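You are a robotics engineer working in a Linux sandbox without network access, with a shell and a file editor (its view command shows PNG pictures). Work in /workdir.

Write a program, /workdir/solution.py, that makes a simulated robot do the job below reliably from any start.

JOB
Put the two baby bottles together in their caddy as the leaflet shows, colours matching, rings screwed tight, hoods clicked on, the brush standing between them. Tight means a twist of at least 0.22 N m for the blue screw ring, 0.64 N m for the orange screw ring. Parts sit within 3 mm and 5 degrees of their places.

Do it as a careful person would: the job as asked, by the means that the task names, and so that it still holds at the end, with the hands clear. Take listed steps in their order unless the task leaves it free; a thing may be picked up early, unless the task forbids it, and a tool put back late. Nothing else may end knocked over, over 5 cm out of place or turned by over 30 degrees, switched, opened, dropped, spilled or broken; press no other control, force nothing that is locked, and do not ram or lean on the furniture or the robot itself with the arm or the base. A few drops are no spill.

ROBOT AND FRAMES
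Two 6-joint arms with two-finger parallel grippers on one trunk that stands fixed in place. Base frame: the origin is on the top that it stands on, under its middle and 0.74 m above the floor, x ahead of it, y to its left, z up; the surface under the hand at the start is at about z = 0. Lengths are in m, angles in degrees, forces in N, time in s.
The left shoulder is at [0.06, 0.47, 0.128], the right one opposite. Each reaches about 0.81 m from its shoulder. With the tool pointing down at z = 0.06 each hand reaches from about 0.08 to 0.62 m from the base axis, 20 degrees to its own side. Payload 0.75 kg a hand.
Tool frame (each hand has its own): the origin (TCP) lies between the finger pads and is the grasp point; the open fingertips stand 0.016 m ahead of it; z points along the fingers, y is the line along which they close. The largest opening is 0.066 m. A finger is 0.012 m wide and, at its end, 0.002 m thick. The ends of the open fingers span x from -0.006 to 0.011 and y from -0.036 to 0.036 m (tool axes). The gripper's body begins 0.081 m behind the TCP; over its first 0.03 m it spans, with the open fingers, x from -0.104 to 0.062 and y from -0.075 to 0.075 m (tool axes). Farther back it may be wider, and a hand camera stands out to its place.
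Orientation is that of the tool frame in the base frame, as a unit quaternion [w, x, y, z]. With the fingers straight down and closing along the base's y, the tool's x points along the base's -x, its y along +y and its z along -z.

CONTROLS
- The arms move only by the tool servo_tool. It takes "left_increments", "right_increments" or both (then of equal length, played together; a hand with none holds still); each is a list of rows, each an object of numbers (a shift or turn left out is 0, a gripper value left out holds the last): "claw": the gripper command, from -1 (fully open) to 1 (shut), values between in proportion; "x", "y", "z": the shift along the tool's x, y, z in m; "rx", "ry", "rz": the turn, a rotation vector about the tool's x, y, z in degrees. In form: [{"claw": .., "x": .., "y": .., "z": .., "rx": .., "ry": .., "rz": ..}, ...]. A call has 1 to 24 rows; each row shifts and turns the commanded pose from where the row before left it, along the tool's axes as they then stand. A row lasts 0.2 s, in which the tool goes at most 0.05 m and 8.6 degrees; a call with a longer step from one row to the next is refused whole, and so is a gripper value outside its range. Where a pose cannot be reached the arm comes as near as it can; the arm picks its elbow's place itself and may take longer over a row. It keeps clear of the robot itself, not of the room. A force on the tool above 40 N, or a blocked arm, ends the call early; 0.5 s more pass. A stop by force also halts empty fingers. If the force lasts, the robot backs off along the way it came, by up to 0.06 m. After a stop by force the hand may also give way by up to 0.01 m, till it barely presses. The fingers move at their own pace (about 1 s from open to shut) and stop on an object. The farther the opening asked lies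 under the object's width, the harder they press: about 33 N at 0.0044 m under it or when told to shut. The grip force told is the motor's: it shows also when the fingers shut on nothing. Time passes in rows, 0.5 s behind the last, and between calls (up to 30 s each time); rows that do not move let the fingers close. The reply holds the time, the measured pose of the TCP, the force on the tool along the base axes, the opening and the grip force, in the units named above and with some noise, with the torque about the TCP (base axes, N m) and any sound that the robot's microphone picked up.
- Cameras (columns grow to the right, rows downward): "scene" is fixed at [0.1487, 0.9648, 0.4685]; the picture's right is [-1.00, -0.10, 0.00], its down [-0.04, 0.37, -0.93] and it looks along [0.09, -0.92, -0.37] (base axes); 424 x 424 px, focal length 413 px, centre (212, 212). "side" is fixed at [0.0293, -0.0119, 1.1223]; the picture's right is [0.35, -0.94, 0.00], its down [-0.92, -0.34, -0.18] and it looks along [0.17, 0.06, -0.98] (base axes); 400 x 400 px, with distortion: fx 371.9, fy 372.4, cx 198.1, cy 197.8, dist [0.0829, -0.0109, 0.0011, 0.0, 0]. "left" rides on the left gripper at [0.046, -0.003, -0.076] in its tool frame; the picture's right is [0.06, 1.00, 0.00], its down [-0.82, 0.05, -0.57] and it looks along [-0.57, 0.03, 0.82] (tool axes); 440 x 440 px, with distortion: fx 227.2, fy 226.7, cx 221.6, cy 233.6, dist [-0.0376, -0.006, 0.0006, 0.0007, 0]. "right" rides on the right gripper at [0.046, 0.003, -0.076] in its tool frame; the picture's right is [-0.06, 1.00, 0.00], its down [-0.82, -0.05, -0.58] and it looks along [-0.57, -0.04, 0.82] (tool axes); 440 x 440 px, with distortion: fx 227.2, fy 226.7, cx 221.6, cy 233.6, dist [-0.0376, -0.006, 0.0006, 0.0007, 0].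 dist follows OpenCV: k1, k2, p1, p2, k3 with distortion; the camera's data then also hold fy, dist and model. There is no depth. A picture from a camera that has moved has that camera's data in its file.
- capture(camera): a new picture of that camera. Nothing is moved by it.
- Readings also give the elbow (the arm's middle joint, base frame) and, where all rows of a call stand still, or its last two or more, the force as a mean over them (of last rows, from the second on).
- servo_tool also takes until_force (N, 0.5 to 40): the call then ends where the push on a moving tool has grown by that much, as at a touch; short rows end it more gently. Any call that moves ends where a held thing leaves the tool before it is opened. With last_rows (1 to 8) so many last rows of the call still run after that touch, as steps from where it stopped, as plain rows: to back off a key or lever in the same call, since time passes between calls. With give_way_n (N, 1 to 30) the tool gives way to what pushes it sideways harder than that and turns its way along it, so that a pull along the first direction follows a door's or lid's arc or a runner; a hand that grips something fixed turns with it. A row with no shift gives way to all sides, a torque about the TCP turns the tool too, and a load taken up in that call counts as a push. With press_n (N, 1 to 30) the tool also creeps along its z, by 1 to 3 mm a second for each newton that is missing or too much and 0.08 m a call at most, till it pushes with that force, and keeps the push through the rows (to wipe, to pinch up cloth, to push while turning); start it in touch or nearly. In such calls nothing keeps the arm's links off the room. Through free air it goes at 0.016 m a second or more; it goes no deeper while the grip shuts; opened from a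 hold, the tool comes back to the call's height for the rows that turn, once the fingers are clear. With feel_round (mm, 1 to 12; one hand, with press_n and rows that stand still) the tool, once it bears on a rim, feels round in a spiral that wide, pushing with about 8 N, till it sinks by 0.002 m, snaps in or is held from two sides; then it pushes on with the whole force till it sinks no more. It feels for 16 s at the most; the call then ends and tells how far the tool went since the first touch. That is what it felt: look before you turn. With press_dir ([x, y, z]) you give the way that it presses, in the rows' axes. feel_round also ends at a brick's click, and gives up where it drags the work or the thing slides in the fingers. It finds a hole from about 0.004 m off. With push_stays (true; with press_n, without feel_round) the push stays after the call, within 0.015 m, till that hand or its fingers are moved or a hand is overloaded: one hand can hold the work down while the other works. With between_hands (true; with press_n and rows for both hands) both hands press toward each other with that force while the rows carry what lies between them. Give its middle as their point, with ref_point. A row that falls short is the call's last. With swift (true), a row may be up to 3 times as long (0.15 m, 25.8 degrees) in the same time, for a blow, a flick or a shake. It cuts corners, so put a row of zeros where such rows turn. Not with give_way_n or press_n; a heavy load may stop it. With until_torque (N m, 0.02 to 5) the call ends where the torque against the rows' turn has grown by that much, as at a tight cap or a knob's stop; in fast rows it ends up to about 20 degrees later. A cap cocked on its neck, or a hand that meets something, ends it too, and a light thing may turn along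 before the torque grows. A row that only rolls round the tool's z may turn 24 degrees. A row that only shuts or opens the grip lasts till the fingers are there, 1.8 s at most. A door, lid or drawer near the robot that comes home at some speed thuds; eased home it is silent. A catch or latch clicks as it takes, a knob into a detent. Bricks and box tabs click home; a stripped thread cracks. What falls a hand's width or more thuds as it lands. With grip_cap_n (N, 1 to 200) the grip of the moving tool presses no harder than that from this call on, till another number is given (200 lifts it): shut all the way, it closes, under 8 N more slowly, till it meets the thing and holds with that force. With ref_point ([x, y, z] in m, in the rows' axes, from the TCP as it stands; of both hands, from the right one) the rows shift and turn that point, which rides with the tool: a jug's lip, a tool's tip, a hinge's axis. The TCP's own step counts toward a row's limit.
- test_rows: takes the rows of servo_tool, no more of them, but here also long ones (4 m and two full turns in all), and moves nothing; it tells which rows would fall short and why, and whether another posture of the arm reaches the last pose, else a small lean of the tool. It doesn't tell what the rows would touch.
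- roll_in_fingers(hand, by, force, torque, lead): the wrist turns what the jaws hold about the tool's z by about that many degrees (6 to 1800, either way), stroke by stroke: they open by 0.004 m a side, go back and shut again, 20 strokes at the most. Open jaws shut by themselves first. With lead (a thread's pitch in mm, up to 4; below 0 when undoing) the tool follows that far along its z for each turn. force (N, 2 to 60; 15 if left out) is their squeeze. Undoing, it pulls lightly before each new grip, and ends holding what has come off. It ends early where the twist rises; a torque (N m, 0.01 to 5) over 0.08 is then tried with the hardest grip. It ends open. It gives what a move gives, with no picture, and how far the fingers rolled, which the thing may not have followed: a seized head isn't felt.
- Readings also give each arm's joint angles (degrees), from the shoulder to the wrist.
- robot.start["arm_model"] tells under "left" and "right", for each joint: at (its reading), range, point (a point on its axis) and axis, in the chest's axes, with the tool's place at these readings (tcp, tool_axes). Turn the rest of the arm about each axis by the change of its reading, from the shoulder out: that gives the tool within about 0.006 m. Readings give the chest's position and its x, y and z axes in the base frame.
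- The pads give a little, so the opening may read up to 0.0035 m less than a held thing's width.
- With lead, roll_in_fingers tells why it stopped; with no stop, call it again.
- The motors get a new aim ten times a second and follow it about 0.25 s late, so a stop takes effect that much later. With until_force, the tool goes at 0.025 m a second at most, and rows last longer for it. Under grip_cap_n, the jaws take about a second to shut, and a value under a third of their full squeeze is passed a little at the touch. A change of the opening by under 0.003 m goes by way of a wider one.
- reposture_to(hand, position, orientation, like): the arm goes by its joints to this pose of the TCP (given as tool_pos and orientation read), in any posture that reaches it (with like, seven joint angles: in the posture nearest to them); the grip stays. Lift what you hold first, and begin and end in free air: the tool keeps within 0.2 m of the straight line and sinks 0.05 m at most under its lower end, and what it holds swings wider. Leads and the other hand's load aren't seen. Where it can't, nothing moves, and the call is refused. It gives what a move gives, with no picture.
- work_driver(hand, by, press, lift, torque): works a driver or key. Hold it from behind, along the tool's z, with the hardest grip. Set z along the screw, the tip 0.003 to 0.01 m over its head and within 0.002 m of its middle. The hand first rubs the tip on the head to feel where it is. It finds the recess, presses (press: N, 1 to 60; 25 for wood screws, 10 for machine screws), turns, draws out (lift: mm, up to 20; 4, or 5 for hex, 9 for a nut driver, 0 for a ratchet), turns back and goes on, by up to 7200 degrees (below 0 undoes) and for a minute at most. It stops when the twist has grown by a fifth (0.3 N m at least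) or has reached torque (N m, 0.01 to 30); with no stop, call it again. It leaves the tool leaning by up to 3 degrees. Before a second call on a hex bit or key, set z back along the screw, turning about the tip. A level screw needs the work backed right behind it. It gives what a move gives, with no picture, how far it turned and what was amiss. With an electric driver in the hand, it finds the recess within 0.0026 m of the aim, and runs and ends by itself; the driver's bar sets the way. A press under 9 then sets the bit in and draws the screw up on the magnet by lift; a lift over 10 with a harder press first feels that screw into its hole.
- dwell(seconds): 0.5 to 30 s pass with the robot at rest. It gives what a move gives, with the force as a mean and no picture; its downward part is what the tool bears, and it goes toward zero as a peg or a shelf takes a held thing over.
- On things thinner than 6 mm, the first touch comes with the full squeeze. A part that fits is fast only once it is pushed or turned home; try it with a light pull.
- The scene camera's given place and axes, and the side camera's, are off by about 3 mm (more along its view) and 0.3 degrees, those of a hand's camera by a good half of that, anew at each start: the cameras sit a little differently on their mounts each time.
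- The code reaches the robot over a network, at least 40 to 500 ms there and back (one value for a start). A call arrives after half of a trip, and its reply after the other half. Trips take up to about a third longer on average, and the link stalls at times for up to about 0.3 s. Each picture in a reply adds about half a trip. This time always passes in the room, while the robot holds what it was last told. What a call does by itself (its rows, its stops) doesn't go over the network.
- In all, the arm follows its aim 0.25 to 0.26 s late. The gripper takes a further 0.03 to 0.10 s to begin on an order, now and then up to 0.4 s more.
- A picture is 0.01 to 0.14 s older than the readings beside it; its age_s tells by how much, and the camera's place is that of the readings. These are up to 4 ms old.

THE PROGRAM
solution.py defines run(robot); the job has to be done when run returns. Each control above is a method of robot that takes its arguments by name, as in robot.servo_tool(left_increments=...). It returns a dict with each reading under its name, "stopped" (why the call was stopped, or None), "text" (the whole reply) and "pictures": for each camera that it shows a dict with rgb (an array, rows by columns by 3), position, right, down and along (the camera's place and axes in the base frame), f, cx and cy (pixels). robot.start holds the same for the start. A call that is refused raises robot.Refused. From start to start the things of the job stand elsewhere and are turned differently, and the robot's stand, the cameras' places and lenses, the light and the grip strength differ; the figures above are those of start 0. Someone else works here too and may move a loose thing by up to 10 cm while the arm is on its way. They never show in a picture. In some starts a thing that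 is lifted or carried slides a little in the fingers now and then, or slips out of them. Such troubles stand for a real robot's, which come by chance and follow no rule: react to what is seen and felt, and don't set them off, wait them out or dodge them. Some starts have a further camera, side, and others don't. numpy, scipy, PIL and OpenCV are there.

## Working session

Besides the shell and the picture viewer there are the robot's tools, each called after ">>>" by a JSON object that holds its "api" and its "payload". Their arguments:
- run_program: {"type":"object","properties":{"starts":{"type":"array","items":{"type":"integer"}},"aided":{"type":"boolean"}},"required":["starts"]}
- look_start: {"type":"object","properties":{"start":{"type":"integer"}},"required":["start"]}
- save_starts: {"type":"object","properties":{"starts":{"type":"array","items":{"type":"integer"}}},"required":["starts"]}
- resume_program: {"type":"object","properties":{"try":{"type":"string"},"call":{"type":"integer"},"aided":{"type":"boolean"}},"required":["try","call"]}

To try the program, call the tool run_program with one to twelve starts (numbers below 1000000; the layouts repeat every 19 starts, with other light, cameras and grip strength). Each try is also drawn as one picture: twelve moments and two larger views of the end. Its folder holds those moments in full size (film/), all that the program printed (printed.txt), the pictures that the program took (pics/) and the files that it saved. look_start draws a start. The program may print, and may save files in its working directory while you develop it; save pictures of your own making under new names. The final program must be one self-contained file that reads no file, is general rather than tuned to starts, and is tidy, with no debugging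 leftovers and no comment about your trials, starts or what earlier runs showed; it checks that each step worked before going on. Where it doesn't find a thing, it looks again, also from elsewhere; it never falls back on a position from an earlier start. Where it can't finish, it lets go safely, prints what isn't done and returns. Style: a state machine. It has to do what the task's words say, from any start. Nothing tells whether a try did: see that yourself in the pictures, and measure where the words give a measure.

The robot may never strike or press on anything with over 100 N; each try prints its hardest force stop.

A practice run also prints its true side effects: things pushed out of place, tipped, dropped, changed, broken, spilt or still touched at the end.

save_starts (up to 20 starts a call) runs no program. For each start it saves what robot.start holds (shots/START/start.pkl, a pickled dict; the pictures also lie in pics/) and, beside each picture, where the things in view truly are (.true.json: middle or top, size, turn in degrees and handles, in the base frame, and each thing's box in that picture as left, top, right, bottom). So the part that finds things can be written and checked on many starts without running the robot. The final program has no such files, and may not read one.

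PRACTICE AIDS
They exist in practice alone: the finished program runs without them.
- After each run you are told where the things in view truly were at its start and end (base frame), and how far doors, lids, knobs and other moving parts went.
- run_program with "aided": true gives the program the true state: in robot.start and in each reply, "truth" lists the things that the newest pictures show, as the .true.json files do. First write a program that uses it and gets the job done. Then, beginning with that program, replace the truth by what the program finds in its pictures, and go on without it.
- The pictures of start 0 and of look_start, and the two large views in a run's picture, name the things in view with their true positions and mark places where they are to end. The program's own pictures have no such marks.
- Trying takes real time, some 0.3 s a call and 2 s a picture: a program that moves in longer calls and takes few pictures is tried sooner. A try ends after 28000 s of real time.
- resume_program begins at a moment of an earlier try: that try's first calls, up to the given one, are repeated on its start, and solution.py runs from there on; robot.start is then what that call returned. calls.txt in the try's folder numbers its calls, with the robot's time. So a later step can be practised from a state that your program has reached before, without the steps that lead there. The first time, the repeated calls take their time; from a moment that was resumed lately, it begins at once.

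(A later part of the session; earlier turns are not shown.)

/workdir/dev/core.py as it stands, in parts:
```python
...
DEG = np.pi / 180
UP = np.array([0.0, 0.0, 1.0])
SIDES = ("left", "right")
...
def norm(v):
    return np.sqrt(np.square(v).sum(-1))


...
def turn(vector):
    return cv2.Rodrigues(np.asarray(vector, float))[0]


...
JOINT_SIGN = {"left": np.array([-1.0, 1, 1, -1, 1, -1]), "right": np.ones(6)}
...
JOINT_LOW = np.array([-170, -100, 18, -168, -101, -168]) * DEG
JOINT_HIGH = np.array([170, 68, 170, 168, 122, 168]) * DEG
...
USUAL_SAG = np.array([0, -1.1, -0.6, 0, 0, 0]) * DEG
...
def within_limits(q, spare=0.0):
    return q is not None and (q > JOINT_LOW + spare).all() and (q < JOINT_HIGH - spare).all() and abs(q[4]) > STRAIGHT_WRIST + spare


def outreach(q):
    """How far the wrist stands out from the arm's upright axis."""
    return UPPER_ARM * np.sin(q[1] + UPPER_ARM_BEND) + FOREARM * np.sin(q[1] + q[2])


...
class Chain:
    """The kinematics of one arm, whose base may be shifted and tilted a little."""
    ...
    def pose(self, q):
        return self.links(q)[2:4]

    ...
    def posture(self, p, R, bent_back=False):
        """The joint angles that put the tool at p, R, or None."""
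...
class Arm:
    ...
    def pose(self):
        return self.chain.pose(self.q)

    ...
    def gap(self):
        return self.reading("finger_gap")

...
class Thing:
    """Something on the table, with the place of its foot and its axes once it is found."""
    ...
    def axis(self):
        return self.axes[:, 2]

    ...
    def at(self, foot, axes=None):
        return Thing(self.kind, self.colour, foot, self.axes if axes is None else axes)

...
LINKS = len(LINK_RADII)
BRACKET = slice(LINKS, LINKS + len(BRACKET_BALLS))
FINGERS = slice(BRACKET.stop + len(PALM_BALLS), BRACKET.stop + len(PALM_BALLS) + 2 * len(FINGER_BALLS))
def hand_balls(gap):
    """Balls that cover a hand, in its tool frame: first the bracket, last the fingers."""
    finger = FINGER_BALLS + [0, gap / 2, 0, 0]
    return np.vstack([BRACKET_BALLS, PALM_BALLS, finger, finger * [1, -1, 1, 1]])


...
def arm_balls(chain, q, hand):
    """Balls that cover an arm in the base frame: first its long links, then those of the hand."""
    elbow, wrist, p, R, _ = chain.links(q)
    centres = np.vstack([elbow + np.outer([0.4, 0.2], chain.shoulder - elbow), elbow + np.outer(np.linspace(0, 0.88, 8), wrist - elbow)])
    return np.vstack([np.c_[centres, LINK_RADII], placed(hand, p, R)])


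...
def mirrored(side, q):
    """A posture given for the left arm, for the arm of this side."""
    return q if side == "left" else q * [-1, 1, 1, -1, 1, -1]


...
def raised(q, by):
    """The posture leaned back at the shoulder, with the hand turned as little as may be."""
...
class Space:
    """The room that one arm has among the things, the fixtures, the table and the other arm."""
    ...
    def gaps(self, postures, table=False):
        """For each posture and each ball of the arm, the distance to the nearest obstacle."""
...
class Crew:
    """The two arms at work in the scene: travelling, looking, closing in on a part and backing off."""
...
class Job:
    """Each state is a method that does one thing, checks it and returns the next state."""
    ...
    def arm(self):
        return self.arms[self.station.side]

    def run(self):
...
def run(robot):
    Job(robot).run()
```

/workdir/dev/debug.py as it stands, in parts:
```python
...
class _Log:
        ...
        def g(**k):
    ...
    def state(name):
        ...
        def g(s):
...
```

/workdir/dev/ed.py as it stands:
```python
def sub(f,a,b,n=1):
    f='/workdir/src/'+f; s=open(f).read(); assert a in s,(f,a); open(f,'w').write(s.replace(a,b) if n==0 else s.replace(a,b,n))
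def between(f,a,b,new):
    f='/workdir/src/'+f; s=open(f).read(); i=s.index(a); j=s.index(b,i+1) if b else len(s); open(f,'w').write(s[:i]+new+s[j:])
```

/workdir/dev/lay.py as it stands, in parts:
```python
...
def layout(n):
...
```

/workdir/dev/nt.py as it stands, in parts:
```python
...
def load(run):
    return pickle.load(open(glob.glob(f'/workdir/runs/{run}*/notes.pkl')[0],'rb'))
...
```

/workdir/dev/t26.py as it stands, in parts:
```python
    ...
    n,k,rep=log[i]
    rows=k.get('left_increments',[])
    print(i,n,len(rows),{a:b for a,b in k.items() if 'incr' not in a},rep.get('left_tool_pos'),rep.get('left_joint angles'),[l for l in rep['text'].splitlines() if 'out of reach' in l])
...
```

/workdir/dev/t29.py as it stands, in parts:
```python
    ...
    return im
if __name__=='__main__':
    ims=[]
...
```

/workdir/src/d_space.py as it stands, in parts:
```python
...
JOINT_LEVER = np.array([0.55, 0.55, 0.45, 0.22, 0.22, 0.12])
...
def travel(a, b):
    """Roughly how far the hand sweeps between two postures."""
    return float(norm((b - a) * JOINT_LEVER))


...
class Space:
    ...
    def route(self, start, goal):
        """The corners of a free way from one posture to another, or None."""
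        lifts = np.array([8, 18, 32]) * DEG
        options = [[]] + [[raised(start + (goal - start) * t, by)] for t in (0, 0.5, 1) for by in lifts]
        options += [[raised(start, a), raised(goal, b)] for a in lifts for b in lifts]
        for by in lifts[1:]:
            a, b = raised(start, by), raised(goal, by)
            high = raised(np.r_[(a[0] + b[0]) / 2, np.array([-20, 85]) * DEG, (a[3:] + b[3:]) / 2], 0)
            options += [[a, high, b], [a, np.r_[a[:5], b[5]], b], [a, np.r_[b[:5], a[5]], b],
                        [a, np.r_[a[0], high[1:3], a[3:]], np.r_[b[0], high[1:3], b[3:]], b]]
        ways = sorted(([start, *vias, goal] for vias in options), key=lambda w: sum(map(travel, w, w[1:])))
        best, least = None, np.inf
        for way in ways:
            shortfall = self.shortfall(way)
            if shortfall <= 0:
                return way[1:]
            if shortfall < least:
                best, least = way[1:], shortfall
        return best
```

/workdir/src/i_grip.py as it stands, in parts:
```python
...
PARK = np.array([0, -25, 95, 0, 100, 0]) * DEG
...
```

```bash
cd /workdir; cat src/h_scene.py; cat dev/debug.py dev/mk.sh dev/build.sh dev/ed.py dev/nt.py dev/lay.py; ls dev runs
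```

```text
PART_COLOURS = {"bottle": ("blue", "orange"), "tube": ("green", "green"), "teat": ("cream", "cream"),
                "ring": ("blue", "orange"), "hood": ("blue", "orange"), "brush": ("purple",)}
PRINTS = {"blue": np.array([0.045, -0.073, 0.044]), "orange": np.array([0.156, -0.073, 0.044])}
PRINT_FACING = np.array([0, -np.sin(60 * DEG), np.cos(60 * DEG)])
TABLE_MIDDLE = np.array([0.25, 0.0, 0.0])
GONE, FOUND, CERTAIN = 0.18, 0.33, 0.62
SLOTS = [(kind, well) for kind in ("bottle", "tube", "teat", "ring", "hood") for well in WELL_OFFSET] + [("brush", None)]
SEAT_HEIGHT = {"bottle": 0.008, "tube": 0.064, "teat": 0.135, "ring": 0.120, "hood": 0.136, "brush": 0.008}
SEAT_PLAY = 0.003
NECK_HEIGHT = 0.13


class Scene:
    """What is known to stand where. A part in doubt keeps its last place as an obstacle."""

    def __init__(self):
        self.caddy, self.stand, self.leaflet = None, None, None
        self.parts = [Thing(kind, colour) for kind, colours in PART_COLOURS.items() for colour in colours]
        self.doubted, self.seated = list(self.parts), {}

    @property
    def loose(self):
        return [part for part in self.parts if part not in self.seated.values()]

    def things(self, *without):
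        known = [self.caddy, self.stand, self.leaflet, *self.parts]
        return [t for t in known if t is not None and t.foot is not None and t not in without]

    def solids(self, *without):
        return Solids(FIXTURES + self.things(*without))

    def around(self, pose, part):
        """The things that a hand must keep clear of at a part: not those that it sits on."""
        return self.things(part, *(t for t in self.seated.values() if norm((t.middle - pose.middle)[:2]) < 0.03))

    def seat(self, slot, part):
        """The pose of a part in its slot: over the well's middle, or over the part that goes before it."""
        kind, well = slot
        centre = self.caddy.foot + self.caddy.axes[:, 0] * WELL_OFFSET.get(well, 0)
        for under in SLOTS[:SLOTS.index(slot)]:
            if under[1] == well:
                centre = self.seated[under].centre_at(NECK_HEIGHT)
        return part.at(np.r_[centre[:2], SEAT_HEIGHT[kind]], np.eye(3))

    def part_for(self, slot):
        """A loose part for a slot; of two that are alike, the one that lies more toward that well."""
        kind, well = slot
        fitting = [part for part in self.loose if part.kind == kind and (part.colour == well or part.colour not in WELL_OFFSET)]
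        toward = self.caddy.axes[:, 0] * WELL_OFFSET.get(well, 0)
        return max(fitting, key=lambda part: np.inf if part in self.doubted else part.middle @ toward)

    def doubt(self, part):
        self.seated = {slot: other for slot, other in self.seated.items() if other is not part}
        self.doubted = [other for other in self.doubted if other is not part] + [part]

    def track_caddy(self, views):
        """Fits the caddy again, with what it holds; returns False if it is not where it should be seen."""
        caddy, fitting, in_sight = tracked_caddy(self.caddy, views, self.solids(self.caddy))
        if fitting > max(60, 0.4 * in_sight):
            swing = caddy.axes @ self.caddy.axes.T
            for part in self.seated.values():
                part.move_to(part.at(caddy.foot + swing @ (part.foot - self.caddy.foot), swing @ part.axes))
            self.caddy.move_to(caddy)
        return in_sight < 60 or fitting > 0.3 * in_sight

    def find_stand(self, views):
        stand, solids = Thing("stand", "wood"), self.solids(self.stand)
        fits = [best_fit([(stand.at(spot * [1, 1, 0], about_z(a)), ON_TABLE) for a in np.arange(0, 180, 12) * DEG], views, solids, 0.03)
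                for spot in colour_spots("wood", views, TABLE_MIDDLE, 0.6, solids, (0.04,))[:4]]
        stand, support = max(fits, key=lambda fit: fit[1], default=(None, 0))
        self.stand = stand if support > FOUND else self.stand

    def find_leaflet(self, views):
        """Places the leaflet by the two large discs that are printed on it."""
        solids, discs = self.solids(self.leaflet), []
        spread = np.array([0.02, 0.02, 0.003, 0.02, 0.02, 0.3])
        for colour, place in PRINTS.items():
            fits = [best_fit([(Thing("print", colour, spot, aligning(UP, about_z(a) @ PRINT_FACING)), spread)
                              for a in np.arange(-120, -59, 15) * DEG], views, solids)
                    for spot in colour_spots(colour, views, TABLE_MIDDLE + [0.4, 0, 0], 0.35, solids, (place[2],))[:4]]
            discs.append([fit for fit in fits if fit[1] > 0.2])
        spacing = norm(PRINTS["orange"] - PRINTS["blue"])
        pairs = [(a + b, one.foot, other.foot) for one, a in discs[0] for other, b in discs[1]
                 if abs(norm(one.foot - other.foot) - spacing) < 0.006]
        if pairs:
            _, blue, orange = max(pairs, key=lambda pair: pair[0])
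            axes = about_z(np.arctan2(*(orange - blue)[1::-1]))
            self.leaflet = Thing("leaflet", foot=(blue - axes @ PRINTS["blue"]) * [1, 1, 0], axes=axes)

    def freedom(self, part):
        """A part that rests on the table can only slide and spin."""
        if part.kind == "brush" and part.axis[2] > 0.9:
            return np.array([0.02, 0.02, 0.0005, 0.03, 0.03, 0.03])
        resting_level = min(abs(part.axis[2] - axis[2]) for axis in [UP] + rest_axes(part, True)[:2]) < 0.002 + 0.03 * norm(part.axis[:2])
        return ABOUT_ON_TABLE if resting_level and abs(part.foot[2] - part.shape.lowest(part.axis)) < 0.003 else LOOSELY

    def in_seat(self, slot, part, views):
        """Looks for a part at its seat and notes where it is. Returns whether it sits right, or None if it is not there."""
        seat, solids = self.seat(slot, part), self.solids(part)
        pose, support = best_fit([(seat, LOOSELY)], views, solids, 0.008)
        if support < FOUND:
            return None
        level, level_support = fitted(seat.at(np.r_[pose.middle[:2], seat.foot[2]]), views, solids, ABOUT_ON_TABLE)
        flush = level_support > 0.85 * support or (abs(pose.middle[2] - seat.middle[2]) < 0.0025 and angle_between(pose.axis, UP) < 4 * DEG)
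        part.move_to(seat.at(np.r_[level.middle[:2], seat.foot[2]]) if flush else pose)
        if flush and norm(part.foot - seat.foot) < SEAT_PLAY:
            self.seated[slot] = part
        return slot in self.seated

    def confirm(self, part, views, enough=FOUND):
        """Fits a part again where it was; returns whether it is still there."""
        pose, support = best_fit([(part, self.freedom(part))], views, self.solids(part), 0.012)
        if support > enough:
            part.move_to(pose)
        return support > enough

    def search(self, views, centre=TABLE_MIDDLE, reach=0.6):
        """Looks near a point for the parts in doubt, first for standing ones, then for fallen ones."""
        for colour in dict.fromkeys(part.colour for part in self.doubted):
            holder = self.stand if colour == "purple" else None
            spots, fits = colour_spots(colour, views, centre, reach, self.solids(*self.doubted, holder))[:9], []
            for fallen, spot in itertools.product((False, True), spots):
                wanted = {part.kind: part for part in self.doubted if part.colour == colour}
                if wanted and self.solids(*self.doubted, holder).distance(spot[None])[0] > 0:
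                    solids = self.solids(*self.doubted)
                    fits += [best_fit(guesses_at(part, spot, fallen), views, solids) for part in wanted.values()]
                    self.accept(fits, CERTAIN)
            self.accept(fits, FOUND)

    def accept(self, fits, enough):
        """Gives the well supported poses to the parts in doubt that were nearest to them."""
        for pose, support in sorted(fits, key=lambda fit: -fit[1]):
            takers = [part for part in self.doubted if support > enough and (part.kind, part.colour) == (pose.kind, pose.colour)]
            if takers and self.has_room(pose):
                taker = min(takers, key=lambda part: 1.0 if part.foot is None else norm(part.middle - pose.middle))
                taker.move_to(pose)
                self.doubted.remove(taker)

    def has_room(self, pose):
        """Whether a part could be there without reaching into something else."""
        balls = placed(pose.shape.balls, pose.foot, pose.axes)
        holders = [self.stand, self.caddy] if pose.kind == "brush" else []
        return (self.solids(*self.doubted, *holders).distance(balls[:, :3]) - balls[:, 3]).min() > -0.009

    def review(self, views):
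        """Fits the parts that could have been pushed; doubts those that are not where they should be seen."""
        tops = {well: part for (_, well), part in sorted(self.seated.items(), key=lambda item: SLOTS.index(item[0]))}
        for part in self.loose + [part for part in tops.values() if part.kind in ("tube", "teat")]:
            if part not in self.doubted:
                near, solids = best_views(views, part.middle, 8), self.solids(part)
                pose, support = fitted(part, near, solids, self.freedom(part), (3, 2, 2))
                if support > FOUND and part in self.loose:
                    part.move_to(pose)
                if support < GONE and sum(len(outline_in(view, part, solids, 2.0)[0]) for view in near) > 80:
                    self.doubt(part)

    def take_stock(self, views):
        """Finds what is missing in the views; returns whether everything is known."""
        if not self.stand or fitted(self.stand, best_views(views, self.stand.middle, 8), self.solids(self.stand), ON_TABLE)[1] < GONE:
            self.find_stand(views)
        if not self.leaflet:
            self.find_leaflet(views)
        self.search(views)
        missing = len(self.doubted)
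        self.review(views)
        if len(self.doubted) > missing:
            self.search(views)
        return not self.doubted and self.stand is not None and self.leaflet is not None


# ===== development appendix =====
import pickle, sys, time, traceback, copy
class _Log:
    def __init__(s, robot):
        s._r = robot; s.start = robot.start; s.Refused = robot.Refused; s.log = []; s.n = 0; s.pics = 0; s.truth = {}; s.last_truth = []; s.spent = [0, 0]; s.known = []
    def __getattr__(s, n):
        f = getattr(s._r, n)
        def g(**k):
            t0 = time.time(); r = f(**k); s.n += 1; s.spent[n == 'capture'] += time.time() - t0
            slim = {a: b for a, b in r.items() if a != 'pictures'}
            if n == 'capture':
                s.pics += 1
                pic = dict(r['pictures'][k['camera']]); pic['rgb'] = cv2.imencode('.png', pic['rgb'])[1]; slim['pic'] = pic
                s.last_truth = r.get('truth', [])
            s.log.append((n, k, slim))
            for t in r.get('truth', []):
                same = [o for o in s.known if o['name'] == t['name']]
                d = lambda o: np.linalg.norm(np.subtract(o['centre'], t['centre']))
                if len(same) < (2 if t['name'] in ('green vent tube', 'bottle teat') else 1) and all(d(o) > .03 for o in same): s.known.append(dict(t)); continue
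                o = min(same, key=d); held = _J and _J.carried and _NAME[_J.carried.kind] in t['name']
                if d(o) > .006 and not held and not ('ring' in t['name'] and d(o) < .008): _say('    MOVED', s.n, t['name'], o['centre'], o['tilt'], '->', t['centre'], t['tilt'])
                o.update(t)
            if r.get('stopped'): _say('   STOP', s.n, r['stopped'][:110])
            for l in r['text'].splitlines():
                if l.startswith('heard') or 'out of reach' in l: _say('   ', s.n, l[:150])
            return r
        return g
_CAP = 1900; _TROUBLES = 5; _out = None; _notes = []; _J = None
def _say(*a): print(*a, file=_out, flush=True)
def _mm(v): return np.round(np.asarray(v) * 1000, 1).tolist()
_NAME = {'bottle': 'feeding', 'tube': 'tube', 'teat': 'bottle teat', 'ring': 'ring', 'hood': 'hood', 'brush': 'brush', 'caddy': 'caddy'}
def _true(part):
    c = [t for t in _J.crew.link.robot.last_truth if _NAME[part.kind] in t['name'] and 'stand' not in t['name'] and (part.colour not in WELL_OFFSET or part.colour in t['name'])]
    return min(c, key=lambda t: norm(np.array(t['centre']) - part.middle)) if c else None
def _cmp(part):
    t = _true(part); tilt = angle_between(part.axis, UP) / DEG
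    if t is None: return 'tilt %.1f' % tilt
    g = _J.gauge; c = g[1] @ (np.array(t['centre']) - g[0]) + g[2]
    return 'err %s tilt %.1f/%s' % (_mm(part.middle - c), tilt, t['tilt'])
def _note(kind, views, **k):
    _notes.append(dict(kind=kind, views=[v.ref for v in views], truth=_J.crew.link.robot.last_truth, gauge=_J.gauge, things=copy.deepcopy([(t.kind, t.colour, t.foot, t.axes) for t in _J.scene.things()]), **k))
def _pose(t): return (t.kind, t.colour, t.foot.copy(), t.axes.copy())
def _patch():
    look = Crew.look
    def look2(s, arm):
        v = look(s, arm); v.ref = (len(s.link.robot.log) - 1, arm.side, v.joints, arm.gap, arm.errors.copy(), v.grey); return v
    Crew.look = look2
    hf = held_fit
    def hf2(part, view, solids):
        pose, sup = hf(part, view, solids); R = view.tool[1]
        _say('    held pic', _J.crew.link.robot.pics, 'sup %.2f' % sup, 'shift', _mm(R.T @ (pose.middle - part.middle)), 'swing %.1f' % (turn_of(pose.axes @ part.axes.T) @ R[:, 1] / DEG), 'gap', view.ref[3], _cmp(pose))
        _note('held', [view], part=_pose(part), fit=_pose(pose)); return pose, sup
    globals()['held_fit'] = hf2
    bf = best_fit
    def bf2(guesses, views, solids, reach=0.024):
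        pose, sup = bf(guesses, views, solids, reach); who = sys._getframe(1).f_code.co_name
        if reach < 0.02 and len(guesses) == 1:
            part = guesses[0][0]
            _say('    %s pic' % who, _J.crew.link.robot.pics, 'sup %.2f' % sup, *(('shift', _mm(pose.middle - part.middle), _cmp(pose)) if pose else ()))
            _note(who, views, part=_pose(part), fit=pose and _pose(pose))
        return pose, sup
    globals()['best_fit'] = bf2
    tc = tracked_caddy
    def tc2(caddy, views, solids):
        c, f, n = tc(caddy, views, solids)
        _say('    caddy %d/%d' % (f, n), _mm(c.foot - caddy.foot)[:2], '%.2f' % (turn_of(c.axes @ caddy.axes.T)[2] / DEG)); return c, f, n
    globals()['tracked_caddy'] = tc2
    def state(name):
        f = getattr(Job, name)
        def g(s):
            rb = s.crew.link.robot; _say('%s  [call %d pic %d t=%.0f real %.0f]' % (name, rb.n, rb.pics, s.crew.link.state['time'], time.time() - s.t0), s.slot if name not in ('choose',) else '')
            if time.time() - s.t0 > _CAP or s.troubles > _TROUBLES: raise RuntimeError('development cap')
            try: r = f(s)
            except Trouble as t: _say('  TROUBLE', t); raise
            finally:
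                if name == 'survey' and s.scene.caddy is not None:
                    T = [t for n, k, r_ in rb.log for t in r_.get('truth', []) if 'caddy' in t['name']]
                    if T: s.gauge = (np.array(T[-1]['centre']) * [1, 1, 0], np.eye(3), s.scene.caddy.foot.copy()); _say('  gauge', _mm(s.gauge[2] - s.gauge[0]))
            if name == 'choose' and r == s.approach: _say('  plan', s.part, s.station.side, 'tilt %.0f cost %.1f' % (s.station.grip.tilt / DEG, s.station.cost), 'seat' if s.to_seat else 'RELAY', _mm(s.part.middle))
            if name == 'check_seat': _say('    seated off', _mm(s.part.foot - s.scene.seat(s.slot, s.part).foot), _cmp(s.part))
            if name == 'grasp': _say('    gap', s.arm.gap, 'foot in tool', _mm(s.station.grip.held.foot))
            return r
        g.__name__ = name; setattr(Job, name, g)
    for n in _STATES: state(n)
    sl = Arm.slide
    def sl2(s, p, R=None, step=0.02, **o):
        p0 = s.pose[0]; r = sl(s, p, R, step, **o)
        if step == 0.005: _say('    lowered', _mm(s.pose[0] - p0), 'left', _mm(s.pose[0][2] - p[2] - .004), 'foot off', _mm(_J.station.grip.part_at(*s.pose).foot - _J.target.foot), 'F', np.round(s.force, 1))
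        return r
    Arm.slide = sl2
    tw = Arm.twist
    def tw2(s):
        o = s.link.arms[OTHER[s.side]]; _say('      twist', s.side, tw.fget(s), tw.fget(o), 'F', np.round(s.force, 1), np.round(o.force, 1), 'q5 %.0f' % (s.q[5] / DEG), 'tool', _mm(s.pose[0]), _mm(o.pose[0])); return tw.fget(s)
    Arm.twist = property(tw2)
_STATES = [n for n in 'begin survey search choose approach grasp carry put_down check_rest check_seat centre run_down tighten click inspect finish recover give_up'.split() if hasattr(Job, n)]
def run(robot):
    global _out, _J
    _out = open('out.txt', 'w'); rb = _Log(robot); _patch(); _J = Job(rb); _J.t0 = time.time(); _J.gauge = (np.zeros(3), np.eye(3), np.zeros(3))
    if '_hook' in globals(): _hook(_J)
    try: _J.run()
    except Exception: traceback.print_exc(file=_out); traceback.print_exc()
    finally:
        _say('END calls', rb.n, 'pics', rb.pics, 'real %.0f' % (time.time() - _J.t0), 'cpu %.0f' % time.process_time(), 'moves/pics', np.round(rb.spent)); pickle.dump((rb.log, _notes), open('notes.pkl', 'wb'))
#!/bin/sh
# development build: sources + appendix (+ optional hook file)
sh /workdir/dev/build.sh; cat /workdir/dev/core.py /workdir/dev/debug.py "$@" > /workdir/solution.py
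#!/bin/sh
cat /workdir/src/[a-z]_*.py > /workdir/dev/core.py
def sub(f,a,b,n=1):
    f='/workdir/src/'+f; s=open(f).read(); assert a in s,(f,a); open(f,'w').write(s.replace(a,b) if n==0 else s.replace(a,b,n))
def between(f,a,b,new):
    f='/workdir/src/'+f; s=open(f).read(); i=s.index(a); j=s.index(b,i+1) if b else len(s); open(f,'w').write(s[:i]+new+s[j:])
from core import *
import pickle,glob,os,sys,time
from mont import mont
np.set_printoptions(suppress=True,linewidth=220,precision=2)
def load(run):
    return pickle.load(open(glob.glob(f'/workdir/runs/{run}*/notes.pkl')[0],'rb'))
def view_of(log,ref):
    i,side,joints,gap,errors,grey=ref; pic=dict(log[i][2]['pic']); pic['rgb']=cv2.imdecode(pic['rgb'],-1)
    v=View(pic,side,joints,gap,errors); v.grey=grey; return v
def thing(t): return Thing(*t)
def others(n,part):
    T=[thing(t) for t in n['things']]; same=[t for t in T if (t.kind,t.colour)==(part.kind,part.colour)]
    if same: T.remove(min(same,key=lambda t:norm(t.middle-part.middle)))
    return Solids(FIXTURES+T)
def draw(v,poses,solids,k=2,box=None):
    im=cv2.resize(v.rgb.astype(np.uint8),None,fx=k,fy=k,interpolation=cv2.INTER_CUBIC)
    for p,c in zip(poses,((255,255,0),(255,0,0),(0,255,0))):
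        if p is None: continue
        for x,y in outline_in(v,p,solids,4.0)[1]: cv2.circle(im,(int((x+.5)*k),int((y+.5)*k)),1,c,-1)
    if box:
        c=np.clip((v.project(poses[0].middle)*k).astype(int),box*k,440*k-box*k); im=im[c[1]-box*k:c[1]+box*k,c[0]-box*k:c[0]+box*k]
    return im
from data import *
import json
def layout(n):
    T={}
    for f in glob.glob(f'/workdir/shots/{n}/pics/*.true.json'):
        d=json.load(open(f)); d=d if isinstance(d,list) else d.get('things',d)
        for t in d: T[(t['name'],tuple(t['centre']))]=t
    TT=true_things(list(T.values())); g=lambda k:[t for t in TT if t.kind==k][0]
    sc=Scene(); sc.caddy=g('caddy'); sc.stand=g('stand'); sc.leaflet=g('leaflet'); sc.leaflet.foot[2]=0; sc.doubted=[]
    for p in sc.parts:
        c=[t for t in TT if t.kind==p.kind and t.colour==p.colour]
        if not c: print('no',p); continue
        t=c[0]; TT.remove(t)
        if 30<t.tilt<150: t=resting(t,t.centre,rest_axes(t,True)[3])
        p.move_to(t)
    return sc
def fake_arms():
    k=Link(Fake(pickle.load(open('/workdir/shots/0/start.pkl','rb'))))
    for s,a in k.arms.items(): a.joints_read=(lambda s=s:mirrored(s,PARK))
    return k.arms
SEAT={'bottle':.008,'tube':.064,'teat':.135,'ring':.12,'hood':.136,'brush':.008}
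def seat(sc,p,w): return p.at(sc.caddy.foot+sc.caddy.axes@[WELL_OFFSET.get(w,0),0,SEAT[p.kind]],np.eye(3))
dev:
__pycache__
build.sh
core.py
data.py
debug.py
ed.py
harness.py
jarm.py
kin.py
lay.py
mk.sh
mont.py
nt.py
plot.py
t1.py
t10.py
t11.py
t12.py
t13.py
t14.py
t15.py
t16.py
t17.py
t18.py
t19.py
t2.py
t20.py
t21.py
t22.py
t23.py
t24.py
t25.py
t26.py
t27.py
t28.py
t29.py
t3.py
t30.py
t4.py
t5.py
t6.py
t7.py
t8.py
t9.py
vis.py
xh.py

runs:
003_start0
004_start0
004_start1
004_start7
005_start0
005_start5
006_start0
007_start0
008_start0
009_start0
010_start0
011_start0
012_start0
013_start0
014_start0
015_start0
016_start0
017_start0
017_start1
017_start2
018_start0
019_start0
020_start0
021_start0
022_start0
023_start0
024_start6
024_start7
025_start38
025_start39
025_start40
025_start41
025_start46
025_start48
025_start50
025_start52
025_start54
025_start56
026_start0
027_start0
027_start1
027_start2
027_start3
028_start10
028_start11
028_start12
028_start13
028_start14
028_start15
028_start4
028_start5
028_start6
028_start7
028_start8
028_start9
```

```bash
cd /workdir; cat dev/data.py; grep -n '\] \* (\|" \* (' src/*.py; python3 - <<'E'
import pickle,glob
log,notes=pickle.load(open('/workdir/runs/027_start1/notes.pkl','rb'))
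for n,k,r in log[30:32]: print(n,str(k)[:300],{a:b for a,b in r.items() if a not in('pic','truth','text')}); 
print(log[31][2]['text'])
E
```

```text
from core import *
import pickle,glob,os,time
np.set_printoptions(suppress=True,linewidth=220,precision=2)
RUNS=sorted(os.path.basename(p) for p in glob.glob('/workdir/runs/02[45]_*'))
class Fake:
    def __init__(s,start): s.start=start
def captures(run):
    log=pickle.load(open(f'/workdir/runs/{run}/log.pkl','rb')); k=Link(Fake(log[0][2])); out=[]; T={}
    for i,(n,a,r,_) in enumerate(log):
        if 'left_tool_pos' in r: k.state=r
        if n=='capture' and a['camera'] in SIDES:
            out.append(dict(i=i,side=a['camera'],pic=r['pictures'][a['camera']],q={s:k.arms[s].joints_read() for s in SIDES},gap={s:k.arms[s].gap for s in SIDES},truth=r.get('truth',[])))
    return out,log[0][2]
def truths(caps):
    T={}
    for c in caps:
        for t in c['truth']: T[(t['name'],tuple(t['centre']))]=t
    return list(T.values())
def views_of(C,err=None):
    return [View(c['pic'],c['side'],c['q'][c['side']],c['gap'][c['side']],np.zeros(17) if err is None else err[c['side']]) for c in C]
KIND={'feeding':'bottle','tube':'tube','bottle teat':'teat','brush':'brush','ring':'ring','hood':'hood','caddy':'caddy','stand':'stand','leaflet':'leaflet'}
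def true_things(T,shift=np.zeros(3)):
    out=[]
    for t in T:
        k=[v for a,v in KIND.items() if a in t['name']]
        if not k: continue
        k=k[0]; col={'tube':'green','teat':'cream','brush':'purple','stand':'wood'}.get(k,t['name'].split()[0]); c=np.array(t['centre'])+shift
        th=Thing(k,col,c-UP*SHAPES[k].height/2,about_z(t['yaw']*DEG)); th.tilt=t['tilt']; th.centre=c
        if k=='brush': th.foot=c-UP*.076
        if t['tilt']>170: th.axes=about_y(np.pi); th.foot=c+UP*SHAPES[k].height/2
        out.append(th)
    return out
def calibrated(run):
    C,s=captures(run); errs,per,cad=pickle.load(open('/workdir/v/cal.pkl','rb'))[run]
    V=[View(c['pic'],c['side'],c['q'][c['side']],c['gap'][c['side']],e) for c,e in zip(C,per)]; T=truths(C); balance(V); t=[t for t in T if 'caddy' in t['name']][0]
    return V,true_things(T,np.r_[cad[:2]-t['centre'][:2],0]),caddy_at(cad)
def balance(V):
    for sd in SIDES:
        if any(v.side==sd for v in V):
            g=np.median(np.vstack([v.table_chroma() for v in V if v.side==sd]),0)
            for v in V:
                if v.side==sd: v.grey=g
PAL={'blue':(0,0,255),'green':(0,255,0),'purple':(255,0,255),'orange':(255,60,0),'wood':(110,80,0),'cream':(255,255,120)}
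def classes(v): return np.clip(sum(v.colour(k)[...,None]*c for k,c in PAL.items())+v.rgb.mean(2,keepdims=True)*.2,0,255).astype(np.uint8)
src/b_arm.py:153:            stopped = reply["stopped"] or "out of reach" * ("out of reach" in reply["text"])
src/b_arm.py:194:            path += [q + 0.93 * (corner - q)] * (corner is corners[-1]) + [corner]
src/g_find.py:123:    return [-UP] * (part.kind != "brush") + [np.cos(rise) * flat(a) + np.sin(rise) * UP for a in np.arange(0, 360, 20) * DEG]
src/i_grip.py:154:        ends = [UP] * (part.kind not in ("tube", "brush")) + [-UP] * (part.axis[2] < -0.9 and part.kind != "brush")
servo_tool {'right_increments': [{'x': -0.011309137114072956, 'y': 0.031188116928864, 'z': -0.029636907835142924, 'rx': -0.35666240038413066, 'ry': 0.8870216926920398, 'rz': 4.578715736361621}, {'x': -0.005224961484178122, 'y': 0.0361577744053765, 'z': -0.02465500445514721, 'rx': -0.18892682453029763, 'ry': 0. {'stopped': None, 'time': 57.8, 'left_tool_pos': [0.3056, 0.473, 0.3315], 'left_orientation': [0.084, -0.003, 0.996, 0.0], 'left_ft_force': [-0.1, -0.1, 0.5], 'left_mean force': [0.15, -0.15, -0.05], 'left_ft_torque': [-0.01, -0.02, 0.02], 'left_finger_gap': 0.0663, 'left_gripper_force': 0.0, 'left_joint angles': [-0.8, -24.4, 0.0, 94.4, 0.1, 100.3, -0.6], 'left_elbow': [-0.0092, 0.4699, 0.4259], 'right_tool_pos': [0.1306, -0.4156, 0.2807], 'right_orientation': [-0.091, 0.76, -0.621, 0.167], 'right_ft_force': [0.6, 1.2, 1.2], 'right_mean force': [0.83, 0.32, 1.23], 'right_ft_torque': [0.04, 0.03, 0.08], 'right_finger_gap': 0.0662, 'right_gripper_force': 0.0, 'right_joint angles': [92.1, -54.3, 0.0, 121.8, -23.7, 115.6, -19.2], 'right_elbow': [0.0677, -0.6787, 0.35], "right joints allow a turn about the tool's z of": [190.0, -150.0], 'chest position':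 [0.0002, 0.0, 0.1281], 'chest axes': [[1.0, 0.0, 0.0], [0.0, 1.0, 0.0], [0.0, 0.0, 1.0]]}
capture {'camera': 'right'} {'stopped': None, 'taken': ''}
taken
```

```bash
cd /workdir/dev; python3 - <<'E'
from ed import *
sub('i_grip.py','''        ends = [UP] * (part.kind not in ("tube", "brush")) + [-UP] * (part.axis[2] < -0.9 and part.kind != "brush")
''','''        ends = [end for end in (UP, -UP) if part.kind != "brush" and (part.axis @ end > 0.9 or end is UP and part.kind != "tube")]
''')
E
sed -i 's/part.axis @ end > 0.9 or end is UP and part.kind != "tube")\]/part.axis[2] < -0.9 if end[2] < 0 else part.kind != "tube")]/' ../src/i_grip.py
cat > smoke.py <<'E'
"""Kinematic fake robot, faked vision: only catches python errors and planning failures."""
import sys, core
from lay import *
class Bot:
    class Refused(Exception): pass
    def __init__(s):
        s.q={d:mirrored(d,PARK)+USUAL_SAG for d in SIDES}; s.gap={d:.066 for d in SIDES}; s.n=0; s.job=None; s.tw=0; s.start=s.reply(); s.rows=0
    def reply(s,text=''):
        r={'stopped':None,'text':text,'time':s.n}
        for d in SIDES:
            q=s.q[d]-USUAL_SAG; p,R=Chain(d).pose(q)
            r.update({f'{d}_tool_pos':p,f'{d}_orientation':np.roll(Rotation.from_matrix(R).as_quat(),1),f'{d}_finger_gap':s.gap[d],f'{d}_ft_force':[0,0,0],f'{d}_ft_torque':[0,0,-s.tw],f'{d}_joint angles':np.insert(q*JOINT_SIGN[d]/DEG,2,0)})
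        return r
    def servo_tool(s,**k):
        s.n+=1
        d='left' if 'left_increments' in k else 'right'
        for row in k[d+'_increments']:
            s.rows+=1
            p,R=Chain(d).pose(s.q[d]); g=lambda *a:np.array([row.get(x,0) for x in a])
            q=Chain(d).posture(p+R@g('x','y','z'),R@turn(g('rx','ry','rz')*DEG),s.q[d][4]<0); assert q is not None; s.q[d]=q
            if 'claw' in row:
                s.gap[d]=(1-row['claw'])/2*.066
                if s.gap[d]==0: s.gap[d]=max(s.job.crew.engaged[d].grip.width-.001,0) if d in s.job.crew.engaged else 0
        s.tw+=.05*(len(s.job.crew.engaged)==2)
        return s.reply('heard: snap' if s.job.slot and s.job.slot[0]=='hood' and s.n%7==0 else '')
    def reposture_to(s,hand,position,orientation,like):
        s.n+=1; s.q[hand]=np.delete(like,2)*DEG*JOINT_SIGN[hand]; return s.reply()
class V:
    def __init__(s,arm): s.tool=arm.pose; s.eye=s.tool[0]
pics=[0]
def look(s,arm): pics[0]+=1; return V(arm)
Crew.look=look
core.best_fit=lambda g,v,so,reach=0:(g[0][0].at(g[0][0].foot),.9)
core.fitted=lambda t,*a,**k:(t.at(t.foot),.9)
core.held_fit=lambda t,*a,**k:(t.at(t.foot),.9)
core.best_views=lambda v,*a:v
core.tracked_caddy=lambda c,*a:(c.at(c.foot),300,300)
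def make(n):
    b=Bot(); j=Job(b); b.job=j; sc=layout(n); j.scene.__dict__.update(sc.__dict__); j.survey=j.choose; return b,j
if __name__=='__main__':
    for n in map(int,sys.argv[1:]):
        b,j=make(n); t=time.time(); pics[0]=0; j.run(); print(n,'calls',b.n,'rows',b.rows,'pics',pics[0],'troubles',j.troubles,'cpu %.0f'%(time.time()-t),flush=True)
E
sh build.sh; export OMP_NUM_THREADS=1 OPENBLAS_NUM_THREADS=1; timeout 500 python3 smoke.py 0 6 2>&1 | tail -30
```

```text
approach: the left arm finds no free way
approach: the left arm finds no free way
finish: the left arm finds no free way
finish: the left arm finds no free way
finish: the left arm finds no free way
finish: the left arm finds no free way
finish: the left arm finds no free way
finish: the left arm finds no free way
finish: the left arm finds no free way
finish: the left arm finds no free way
finish: the left arm finds no free way
finish: the left arm finds no free way
finish: the left arm finds no free way
finish: the left arm finds no free way
finish: the left arm finds no free way
finish: the left arm finds no free way
finish: the left arm finds no free way
finish: the left arm finds no free way
finish: the left arm finds no free way
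finish: the left arm finds no free way
finish: the left arm finds no free way
finish: the left arm finds no free way
finish: the left arm finds no free way
finish: the left arm finds no free way
finish: the left arm finds no free way
finish: the left arm finds no free way
finish: the left arm finds no free way
finish: the left arm finds no free way
Not done: orange ring, blue hood, orange hood, brush
6 calls 341 rows 1677 pics 54 troubles 34 cpu 151
```

```bash
cd /workdir/dev; export OMP_NUM_THREADS=1 OPENBLAS_NUM_THREADS=1; cat > t31.py <<'E'
from smoke import *
for n in map(int,sys.argv[1:]):
    b,j=make(n); state=j.choose
    try:
        while state:
            last=state.__name__; state=state()
        print(n,'ok',b.n,b.rows,pics[0])
    except Trouble as t:
        print(n,last,j.slot,t)
        import traceback; tb=t.__traceback__
        while tb.tb_next: tb=tb.tb_next
        L=tb.tb_frame.f_locals
        if 'goal' in L:
            arm=L['arm']; print(arm.side,arm.q/DEG,L['goal']/DEG,L['other'].q/DEG,j.crew.engaged.keys()); print(arm.pose)
            S=Space(arm.chain,L['hand'],L['things'],arm_balls(L['other'].chain,L['other'].q,hand_balls(L['other'].gap)))
            g=S.gaps([arm.q,L['goal']],True); print(g.min(1)*1000,g.argmin(1),outreach(arm.q),outreach(L['goal']))
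            pickle.dump((arm.side,arm.q,L['goal'],L['hand'],[(t.kind,t.colour,t.foot,t.axes) for t in L['things']],S.other),open(f'/workdir/v/route{n}.pkl','wb'))
E
timeout 500 python3 t31.py 0 > /tmp/a.txt 2>&1 & timeout 500 python3 t31.py 6; wait; cat /tmp/a.txt
```

```text
6 approach ('ring', 'orange') the left arm finds no free way
left [-109.72   13.72  132.73  -81.08  -84.94   32.21] [  0. -25.  95.   0. 100.   0.] [ 75.36  35.77  39.87   2.84  93.04 -11.74] dict_keys([])
(array([0.13, 0.09, 0.16]), array([[ 0.  ,  0.5 ,  0.87],
       [-0.02,  0.87, -0.5 ],
       [-1.  , -0.02,  0.01]]))
[27.52 71.13] [37  0] 0.2947543432521564 0.20905601271234672
0 ok 482 2413 66
```

```bash
cd /workdir/dev; export OMP_NUM_THREADS=1 OPENBLAS_NUM_THREADS=1; cat > t32.py <<'E'
from lay import *
side,a,b,hand,T,other=pickle.load(open('/workdir/v/route6.pkl','rb'))
T=[Thing(*t) for t in T]; S=Space(Chain(side),hand,T,other)
for w in ([a,b],[a,raised(a,8*DEG),b],[a,raised(a,18*DEG),b],[a,raised(a,32*DEG),raised(b,32*DEG),b]):
    path=[x+(y-x)*t for x,y in zip(w,w[1:]) for t in np.linspace(0,1,12)]
    g=S.gaps(path,True); print((g.min(1)*1000).round(),g.argmin(1))
t=time.time()
for i in range(100): S.gaps([a]*10,True)
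print((time.time()-t)/1000)
for t in T: print(t,t.middle)
E
python3 t32.py
```

```text
[ 28.  -5. -17. -24. -30. -34.   7.  47.  76.  75.  73.  71.] [37 39 18 13 18 22 62 22  0  0  0  0]
[ 28.  28.  28.  28.  28.  28.  29.  28.  27.  26.  25.  24.  24.   7. -17. -31. -37. -27.   5.  36.  76.  75.  73.  71.] [37 50 50 51 51 51 52 50 50 50 50 50 50 37 17 13 15 64 60 22  0  0  0  0]
[ 28.  28.  28.  29.  26.  24.  22.  21.  19.  18.  17.  14.  14.  -6. -28. -39. -46. -37. -11.  28.  75.  74.  72.  71.] [37 50 51 50 50 50 50 50 50 50 50 50 50 55 14 12 63 22 22 22  0  0  0  0]
[ 28.  28.  27.  23.  20.  18.  15.  12.  12.  14.  16.  19.  19.  -6. -24. -12. -29. -29. -22.  14.  61.  58.  55.  52.  52.  54.  57.  59.  61.  62.  64.  66.  67.  69.  70.  71.] [37 51 50 50 50 50 50 50 50 50 50 50 50 50 56 50 51 56 58 58  0  0  0  0  0  0  0  0  0  0  0  0  0  0  0  0]
0.0011659708023071288
bottle caddy [ 0.18 -0.01  0.01]
wood stand [0.29 0.   0.04]
leaflet leaflet [ 0.52 -0.03  0.13]
blue bottle [0.19 0.06 0.07]
orange bottle [ 0.18 -0.07  0.07]
green tube [0.19 0.06 0.1 ]
green tube [ 0.18 -0.07  0.1 ]
cream teat [0.19 0.06 0.16]
cream teat [ 0.18 -0.07  0.16]
blue ring [0.19 0.06 0.13]
orange ring [ 0.17 -0.31  0.01]
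blue hood [0.38 0.24 0.03]
orange hood [ 0.31 -0.3   0.03]
purple brush [0.29 0.   0.08]
```

```bash
cd /workdir/dev; python3 - <<'E'
from ed import *
sub('d_space.py','''                best, least = way[1:], shortfall
        return best
''','''                best, least = way[1:], shortfall
        return (least > 0.008 and self.detour(start, goal)) or best

    def detour(self, start, goal):
        """The corners of a way found by growing two random trees of postures till they meet, or None."""
        ends, random = np.array([start, goal]), np.random.default_rng(0)
        room = self.gaps(ends, table=True).min(1) - 0.002

        def free(a, b):
            path = np.linspace(a, b, int(travel(a, b) / 0.025) + 2)[1:]
            wanted = np.minimum((room + 0.08 * norm((path[:, None] - ends) * JOINT_LEVER)).min(1), 0.025)
            return min(map(outreach, path)) > 0.05 and (self.gaps(path, table=True).min(1) > wanted).all()
        trees = [[start]], [[goal]]
        for i in range(1200):
            growing, other = trees[i % 2], trees[1 - i % 2]
            branch = growing[random.integers(len(growing))]
            q = branch[-1] + random.normal(0, 0.05, 6) / JOINT_LEVER
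            if within_limits(q, 2 * DEG) and free(branch[-1], q):
                growing.append(branch + [q])
                nearest = min(other, key=lambda way: travel(way[-1], q))
                if free(q, nearest[-1]):
                    rest, corners = (branch + [q] + nearest[::-1])[::1 if i % 2 == 0 else -1], []
                    while len(rest) > 1:
                        rest = rest[next((k for k in range(len(rest) - 1, 1, -1) if free(rest[0], rest[k])), 1):]
                        corners.append(rest[0])
                    return corners
        return None
''')
E
sh build.sh;  export OMP_NUM_THREADS=1 OPENBLAS_NUM_THREADS=1; cat > t32.py <<'E'
from lay import *
side,a,b,hand,T,other=pickle.load(open('/workdir/v/route6.pkl','rb'))
T=[Thing(*t) for t in T]; S=Space(Chain(side),hand,T,other)
t=time.time(); w=S.route(a,b); print(time.time()-t); print(np.array(w)/DEG)
w=[a]+w
path=[x+(y-x)*t for x,y in zip(w,w[1:]) for t in np.linspace(0,1,12)]
g=S.gaps(path,True); print((g.min(1)*1000).round())
E
python3 t32.py;  sh mk.sh
```

```text
53.212555170059204
[[-125.44  -18.86  146.8   -78.62  -80.15    7.86]
 [-125.06  -28.38  141.47  -50.5   -65.8    38.74]
 [ -38.16  -39.01   95.7    12.42   55.71   76.32]
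 [   0.    -25.     95.      0.    100.      0.  ]]
[28. 33. 35. 34. 36. 40. 44. 50. 55. 59. 64. 65. 65. 66. 65. 64. 64. 67. 68. 71. 71. 70. 69. 68. 68. 67. 66. 65. 64. 57. 50. 43. 59. 58. 57. 55. 55. 57. 59. 61. 62. 64. 65. 67. 68. 69. 70. 71.]
```

```bash
cd /workdir/dev; python3 - <<'E'
from ed import *
between('d_space.py','    def detour(',None,'''    def detour(self, start, goal):
        """The corners of a way found by growing two random trees of postures till they meet, or None."""
        ends, random = np.array([start, goal]), np.random.default_rng(0)
        room = self.gaps(ends, table=True).min(1) - 0.002

        def advance(a, b):
            for q in np.linspace(a, b, int(travel(a, b) / 0.025) + 2)[1:]:
                wanted = min(np.min(room + 0.08 * norm((q - ends) * JOINT_LEVER)), 0.025)
                if outreach(q) < 0.05 or self.gaps([q], table=True).min() < wanted:
                    break
                a = q
            return a
        trees = [[start]], [[goal]]
        for i in range(500):
            aim = np.clip(ends[i % 2] + random.normal(0, 0.2, 6) / JOINT_LEVER, JOINT_LOW + 0.1, JOINT_HIGH - 0.1)
            halves = []
            for tree in trees[::-1 if i % 2 else 1]:
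                branch = min(tree, key=lambda way: travel(way[-1], aim))
                aim = advance(branch[-1], aim)
                if within_limits(aim) and travel(aim, branch[-1]) > 0:
                    tree.append(branch + [aim])
                    halves.append(tree[-1])
            if len(halves) == 2 and travel(halves[0][-1], aim) < 1e-9:
                rest, corners = (halves[0] + halves[1][-2::-1])[::-1 if i % 2 else 1], []
                while len(rest) > 1:
                    rest = rest[next((k for k in range(len(rest) - 1, 1, -1) if travel(advance(rest[0], rest[k]), rest[k]) < 1e-9), 1):]
                    corners.append(rest[0])
                return corners
        return None
''')
E
sh build.sh;  export OMP_NUM_THREADS=1 OPENBLAS_NUM_THREADS=1; python3 t32.py;  sh mk.sh
```

```text
3.960391044616699
[[-117.     -5.78  157.96 -101.75  -71.23   12.46]
 [ -61.64  -22.55  140.13  -88.77  -12.55   45.42]
 [  16.94    1.23  125.34   -4.29  115.27  112.85]
 [   0.    -25.     95.      0.    100.      0.  ]]
[28. 26. 26. 31. 36. 43. 54. 54. 44. 38. 38. 32. 32. 33. 33. 36. 40. 45. 41. 34. 30. 35. 40. 25. 25. 37. 55. 76. 71. 53. 53. 74. 70. 71. 48. 29. 29. 41. 53. 66. 76. 76. 76. 76. 75. 74. 73. 71.]
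```

```bash
cd /workdir/dev; export OMP_NUM_THREADS=1 OPENBLAS_NUM_THREADS=1; (timeout 560 python3 t31.py 6 1 2 3 4 5 7 8 9 > /tmp/a.txt 2>&1 &  timeout 560 python3 t31.py 10 11 12 13 14 15 16 17 18 >/tmp/b.txt 2>&1; wait); cat /tmp/a.txt /tmp/b.txt
```

```text
6 ok 537 2701 78
1 ok 476 2313 143
2 ok 484 2416 208
3 ok 465 2281 274
4 ok 467 2332 340
5 ok 483 2489 406
7 choose ('tube', 'orange') no arm can bring the green tube to its place
8 carry ('brush', None) there is no place to put the purple brush
9 ok 482 2397 551
10 ok 464 2317 66
11 ok 464 2324 132
12 carry ('brush', None) the right arm finds no free way
right [36.61 21.78 82.91 64.5  51.15 92.54] [ 84.2   43.78  46.39 -60.    98.17 -85.12] [  0.24 -25.42  95.23  -0.04 100.09   0.02] dict_keys([])
(array([ 0.43, -0.02,  0.21]), array([[-0.03,  1.  , -0.  ],
       [ 0.48,  0.01,  0.88],
       [ 0.88,  0.02, -0.48]]))
[17.63 31.15] [65 66] 0.45678783260537986 0.5505421717456545
13 ok 467 2364 260
14 approach ('hood', 'blue') the right arm finds no free way
right [104.44   4.77 147.69  76.31 -83.41 -25.58] [ -0. -25.  95.  -0. 100.  -0.] [-73.85  35.6   45.34  -6.    70.44  15.37] dict_keys([])
(array([ 0.18, -0.16,  0.16]), array([[-0.  , -0.49,  0.87],
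       [ 0.02,  0.87,  0.49],
       [-1.  ,  0.02,  0.01]]))
[24.98 71.13] [35  0] 0.22294319064455276 0.20905601271234672
15 ok 481 2367 374
16 ok 467 2411 439
17 ok 472 2335 505
18 ok 470 2371 571
```

```bash
cd /workdir/dev; export OMP_NUM_THREADS=1 OPENBLAS_NUM_THREADS=1; cat > t32.py <<'E'
from lay import *
for n in sys.argv[1:] if 'sys' in dir() else __import__('sys').argv[1:]:
    side,a,b,hand,T,other=pickle.load(open(f'/workdir/v/route{n}.pkl','rb'))
    T=[Thing(*t) for t in T]; S=Space(Chain(side),hand,T,other); print(len(hand)+LINKS,BRACKET,FINGERS)
    for w in ([a,b],[a,raised(a,18*DEG),b],[a,raised(a,32*DEG),raised(b,32*DEG),b]):
        path=[x+(y-x)*t for x,y in zip(w,w[1:]) for t in np.linspace(0,1,10)]
        g=S.gaps(path,True); print((g.min(1)*1000).round(),g.argmin(1))
    for t in T: print(t,t.middle,end='; ')
    t=time.time(); w=S.detour(a,b); print(time.time()-t, w)
E
python3 t32.py 12 14
```

```text
77 slice(10, 15, None) slice(35, 65, None)
[ 18.  -3.  -9. -10. -14. -13. -15. -19.   5.  31.] [65 65 65 65 30 47 47 65 65 66]
[ 18.  32.  46.  56.  59.  62.  63.  55.  49.  53.  53.  49.  34.   3. -14. -19. -20. -10.  10.  31.] [65 65 65  0  0  0 67 65 65 65 65 67 72 52 75 43 43 43 43 66]
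[ 18.  43.  58.  63.  54.  53.  49.  54.  70.  76.  76.  62.  56.  56.  56.  54.  52.  54.  65.  62.  62.  57.  52.  36.  15.  -7. -10.   3.  17.  31.] [65 65  0  0 65 65 65 65 65  0  0 65 65 65 65 65 65 65  0  0  0  0  0 65 65 65 65 66 68 66]
bottle caddy [0.29 0.03 0.01]; wood stand [ 0.43 -0.02  0.04]; leaflet leaflet [0.61 0.   0.13]; blue bottle [0.3  0.1  0.07]; orange bottle [ 0.28 -0.04  0.07]; green tube [ 0.28 -0.04  0.1 ]; green tube [0.3 0.1 0.1]; cream teat [0.3  0.1  0.16]; cream teat [ 0.28 -0.04  0.16]; blue ring [0.3  0.1  0.13]; orange ring [ 0.28 -0.04  0.13]; blue hood [0.3  0.1  0.16]; orange hood [ 0.28 -0.04  0.16]; 4.143109560012817 None
65 slice(10, 15, None) slice(35, 65, None)
[ 25. -10. -25. -16. -34.  -1.  42.  75.  73.  71.] [35 56 29 21 21 47 28  0  0  0]
[ 25.  21.  17.  14.  11.   8.   7.   6.   6.   6.   6. -13. -22. -27. -25. -17.  26.  73.  72.  71.] [35 35 35 35 35 35 35 35 35 35 35 42 46 44 40 21 28  0  0  0]
[ 25.  18.  12.   8.   6.   6.   8.  13.  19.  24.  24. -10. -20. -18. -19. -20.  27.  57.  55.  52.  52.  55.  58.  60.  62.  64.  66.  68.  70.  71.] [35 35 35 35 35 35 35 35 35  9  9 35 38 35 46 44 42  0  0  0  0  0  0  0  0  0  0  0  0  0]
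bottle caddy [ 0.22 -0.06  0.01]; wood stand [ 0.36 -0.01  0.04]; leaflet leaflet [ 0.58 -0.04  0.13]; blue bottle [0.22 0.01 0.07]; orange bottle [ 0.23 -0.12  0.07]; green tube [ 0.23 -0.12  0.1 ]; green tube [0.22 0.01 0.1 ]; cream teat [0.22 0.01 0.16]; cream teat [ 0.23 -0.12  0.16]; blue ring [0.22 0.01 0.13]; orange ring [ 0.23 -0.12  0.13]; blue hood [0.26 0.25 0.03]; orange hood [ 0.34 -0.38  0.03]; purple brush [ 0.36 -0.01  0.08]; 5.584066152572632 None
```

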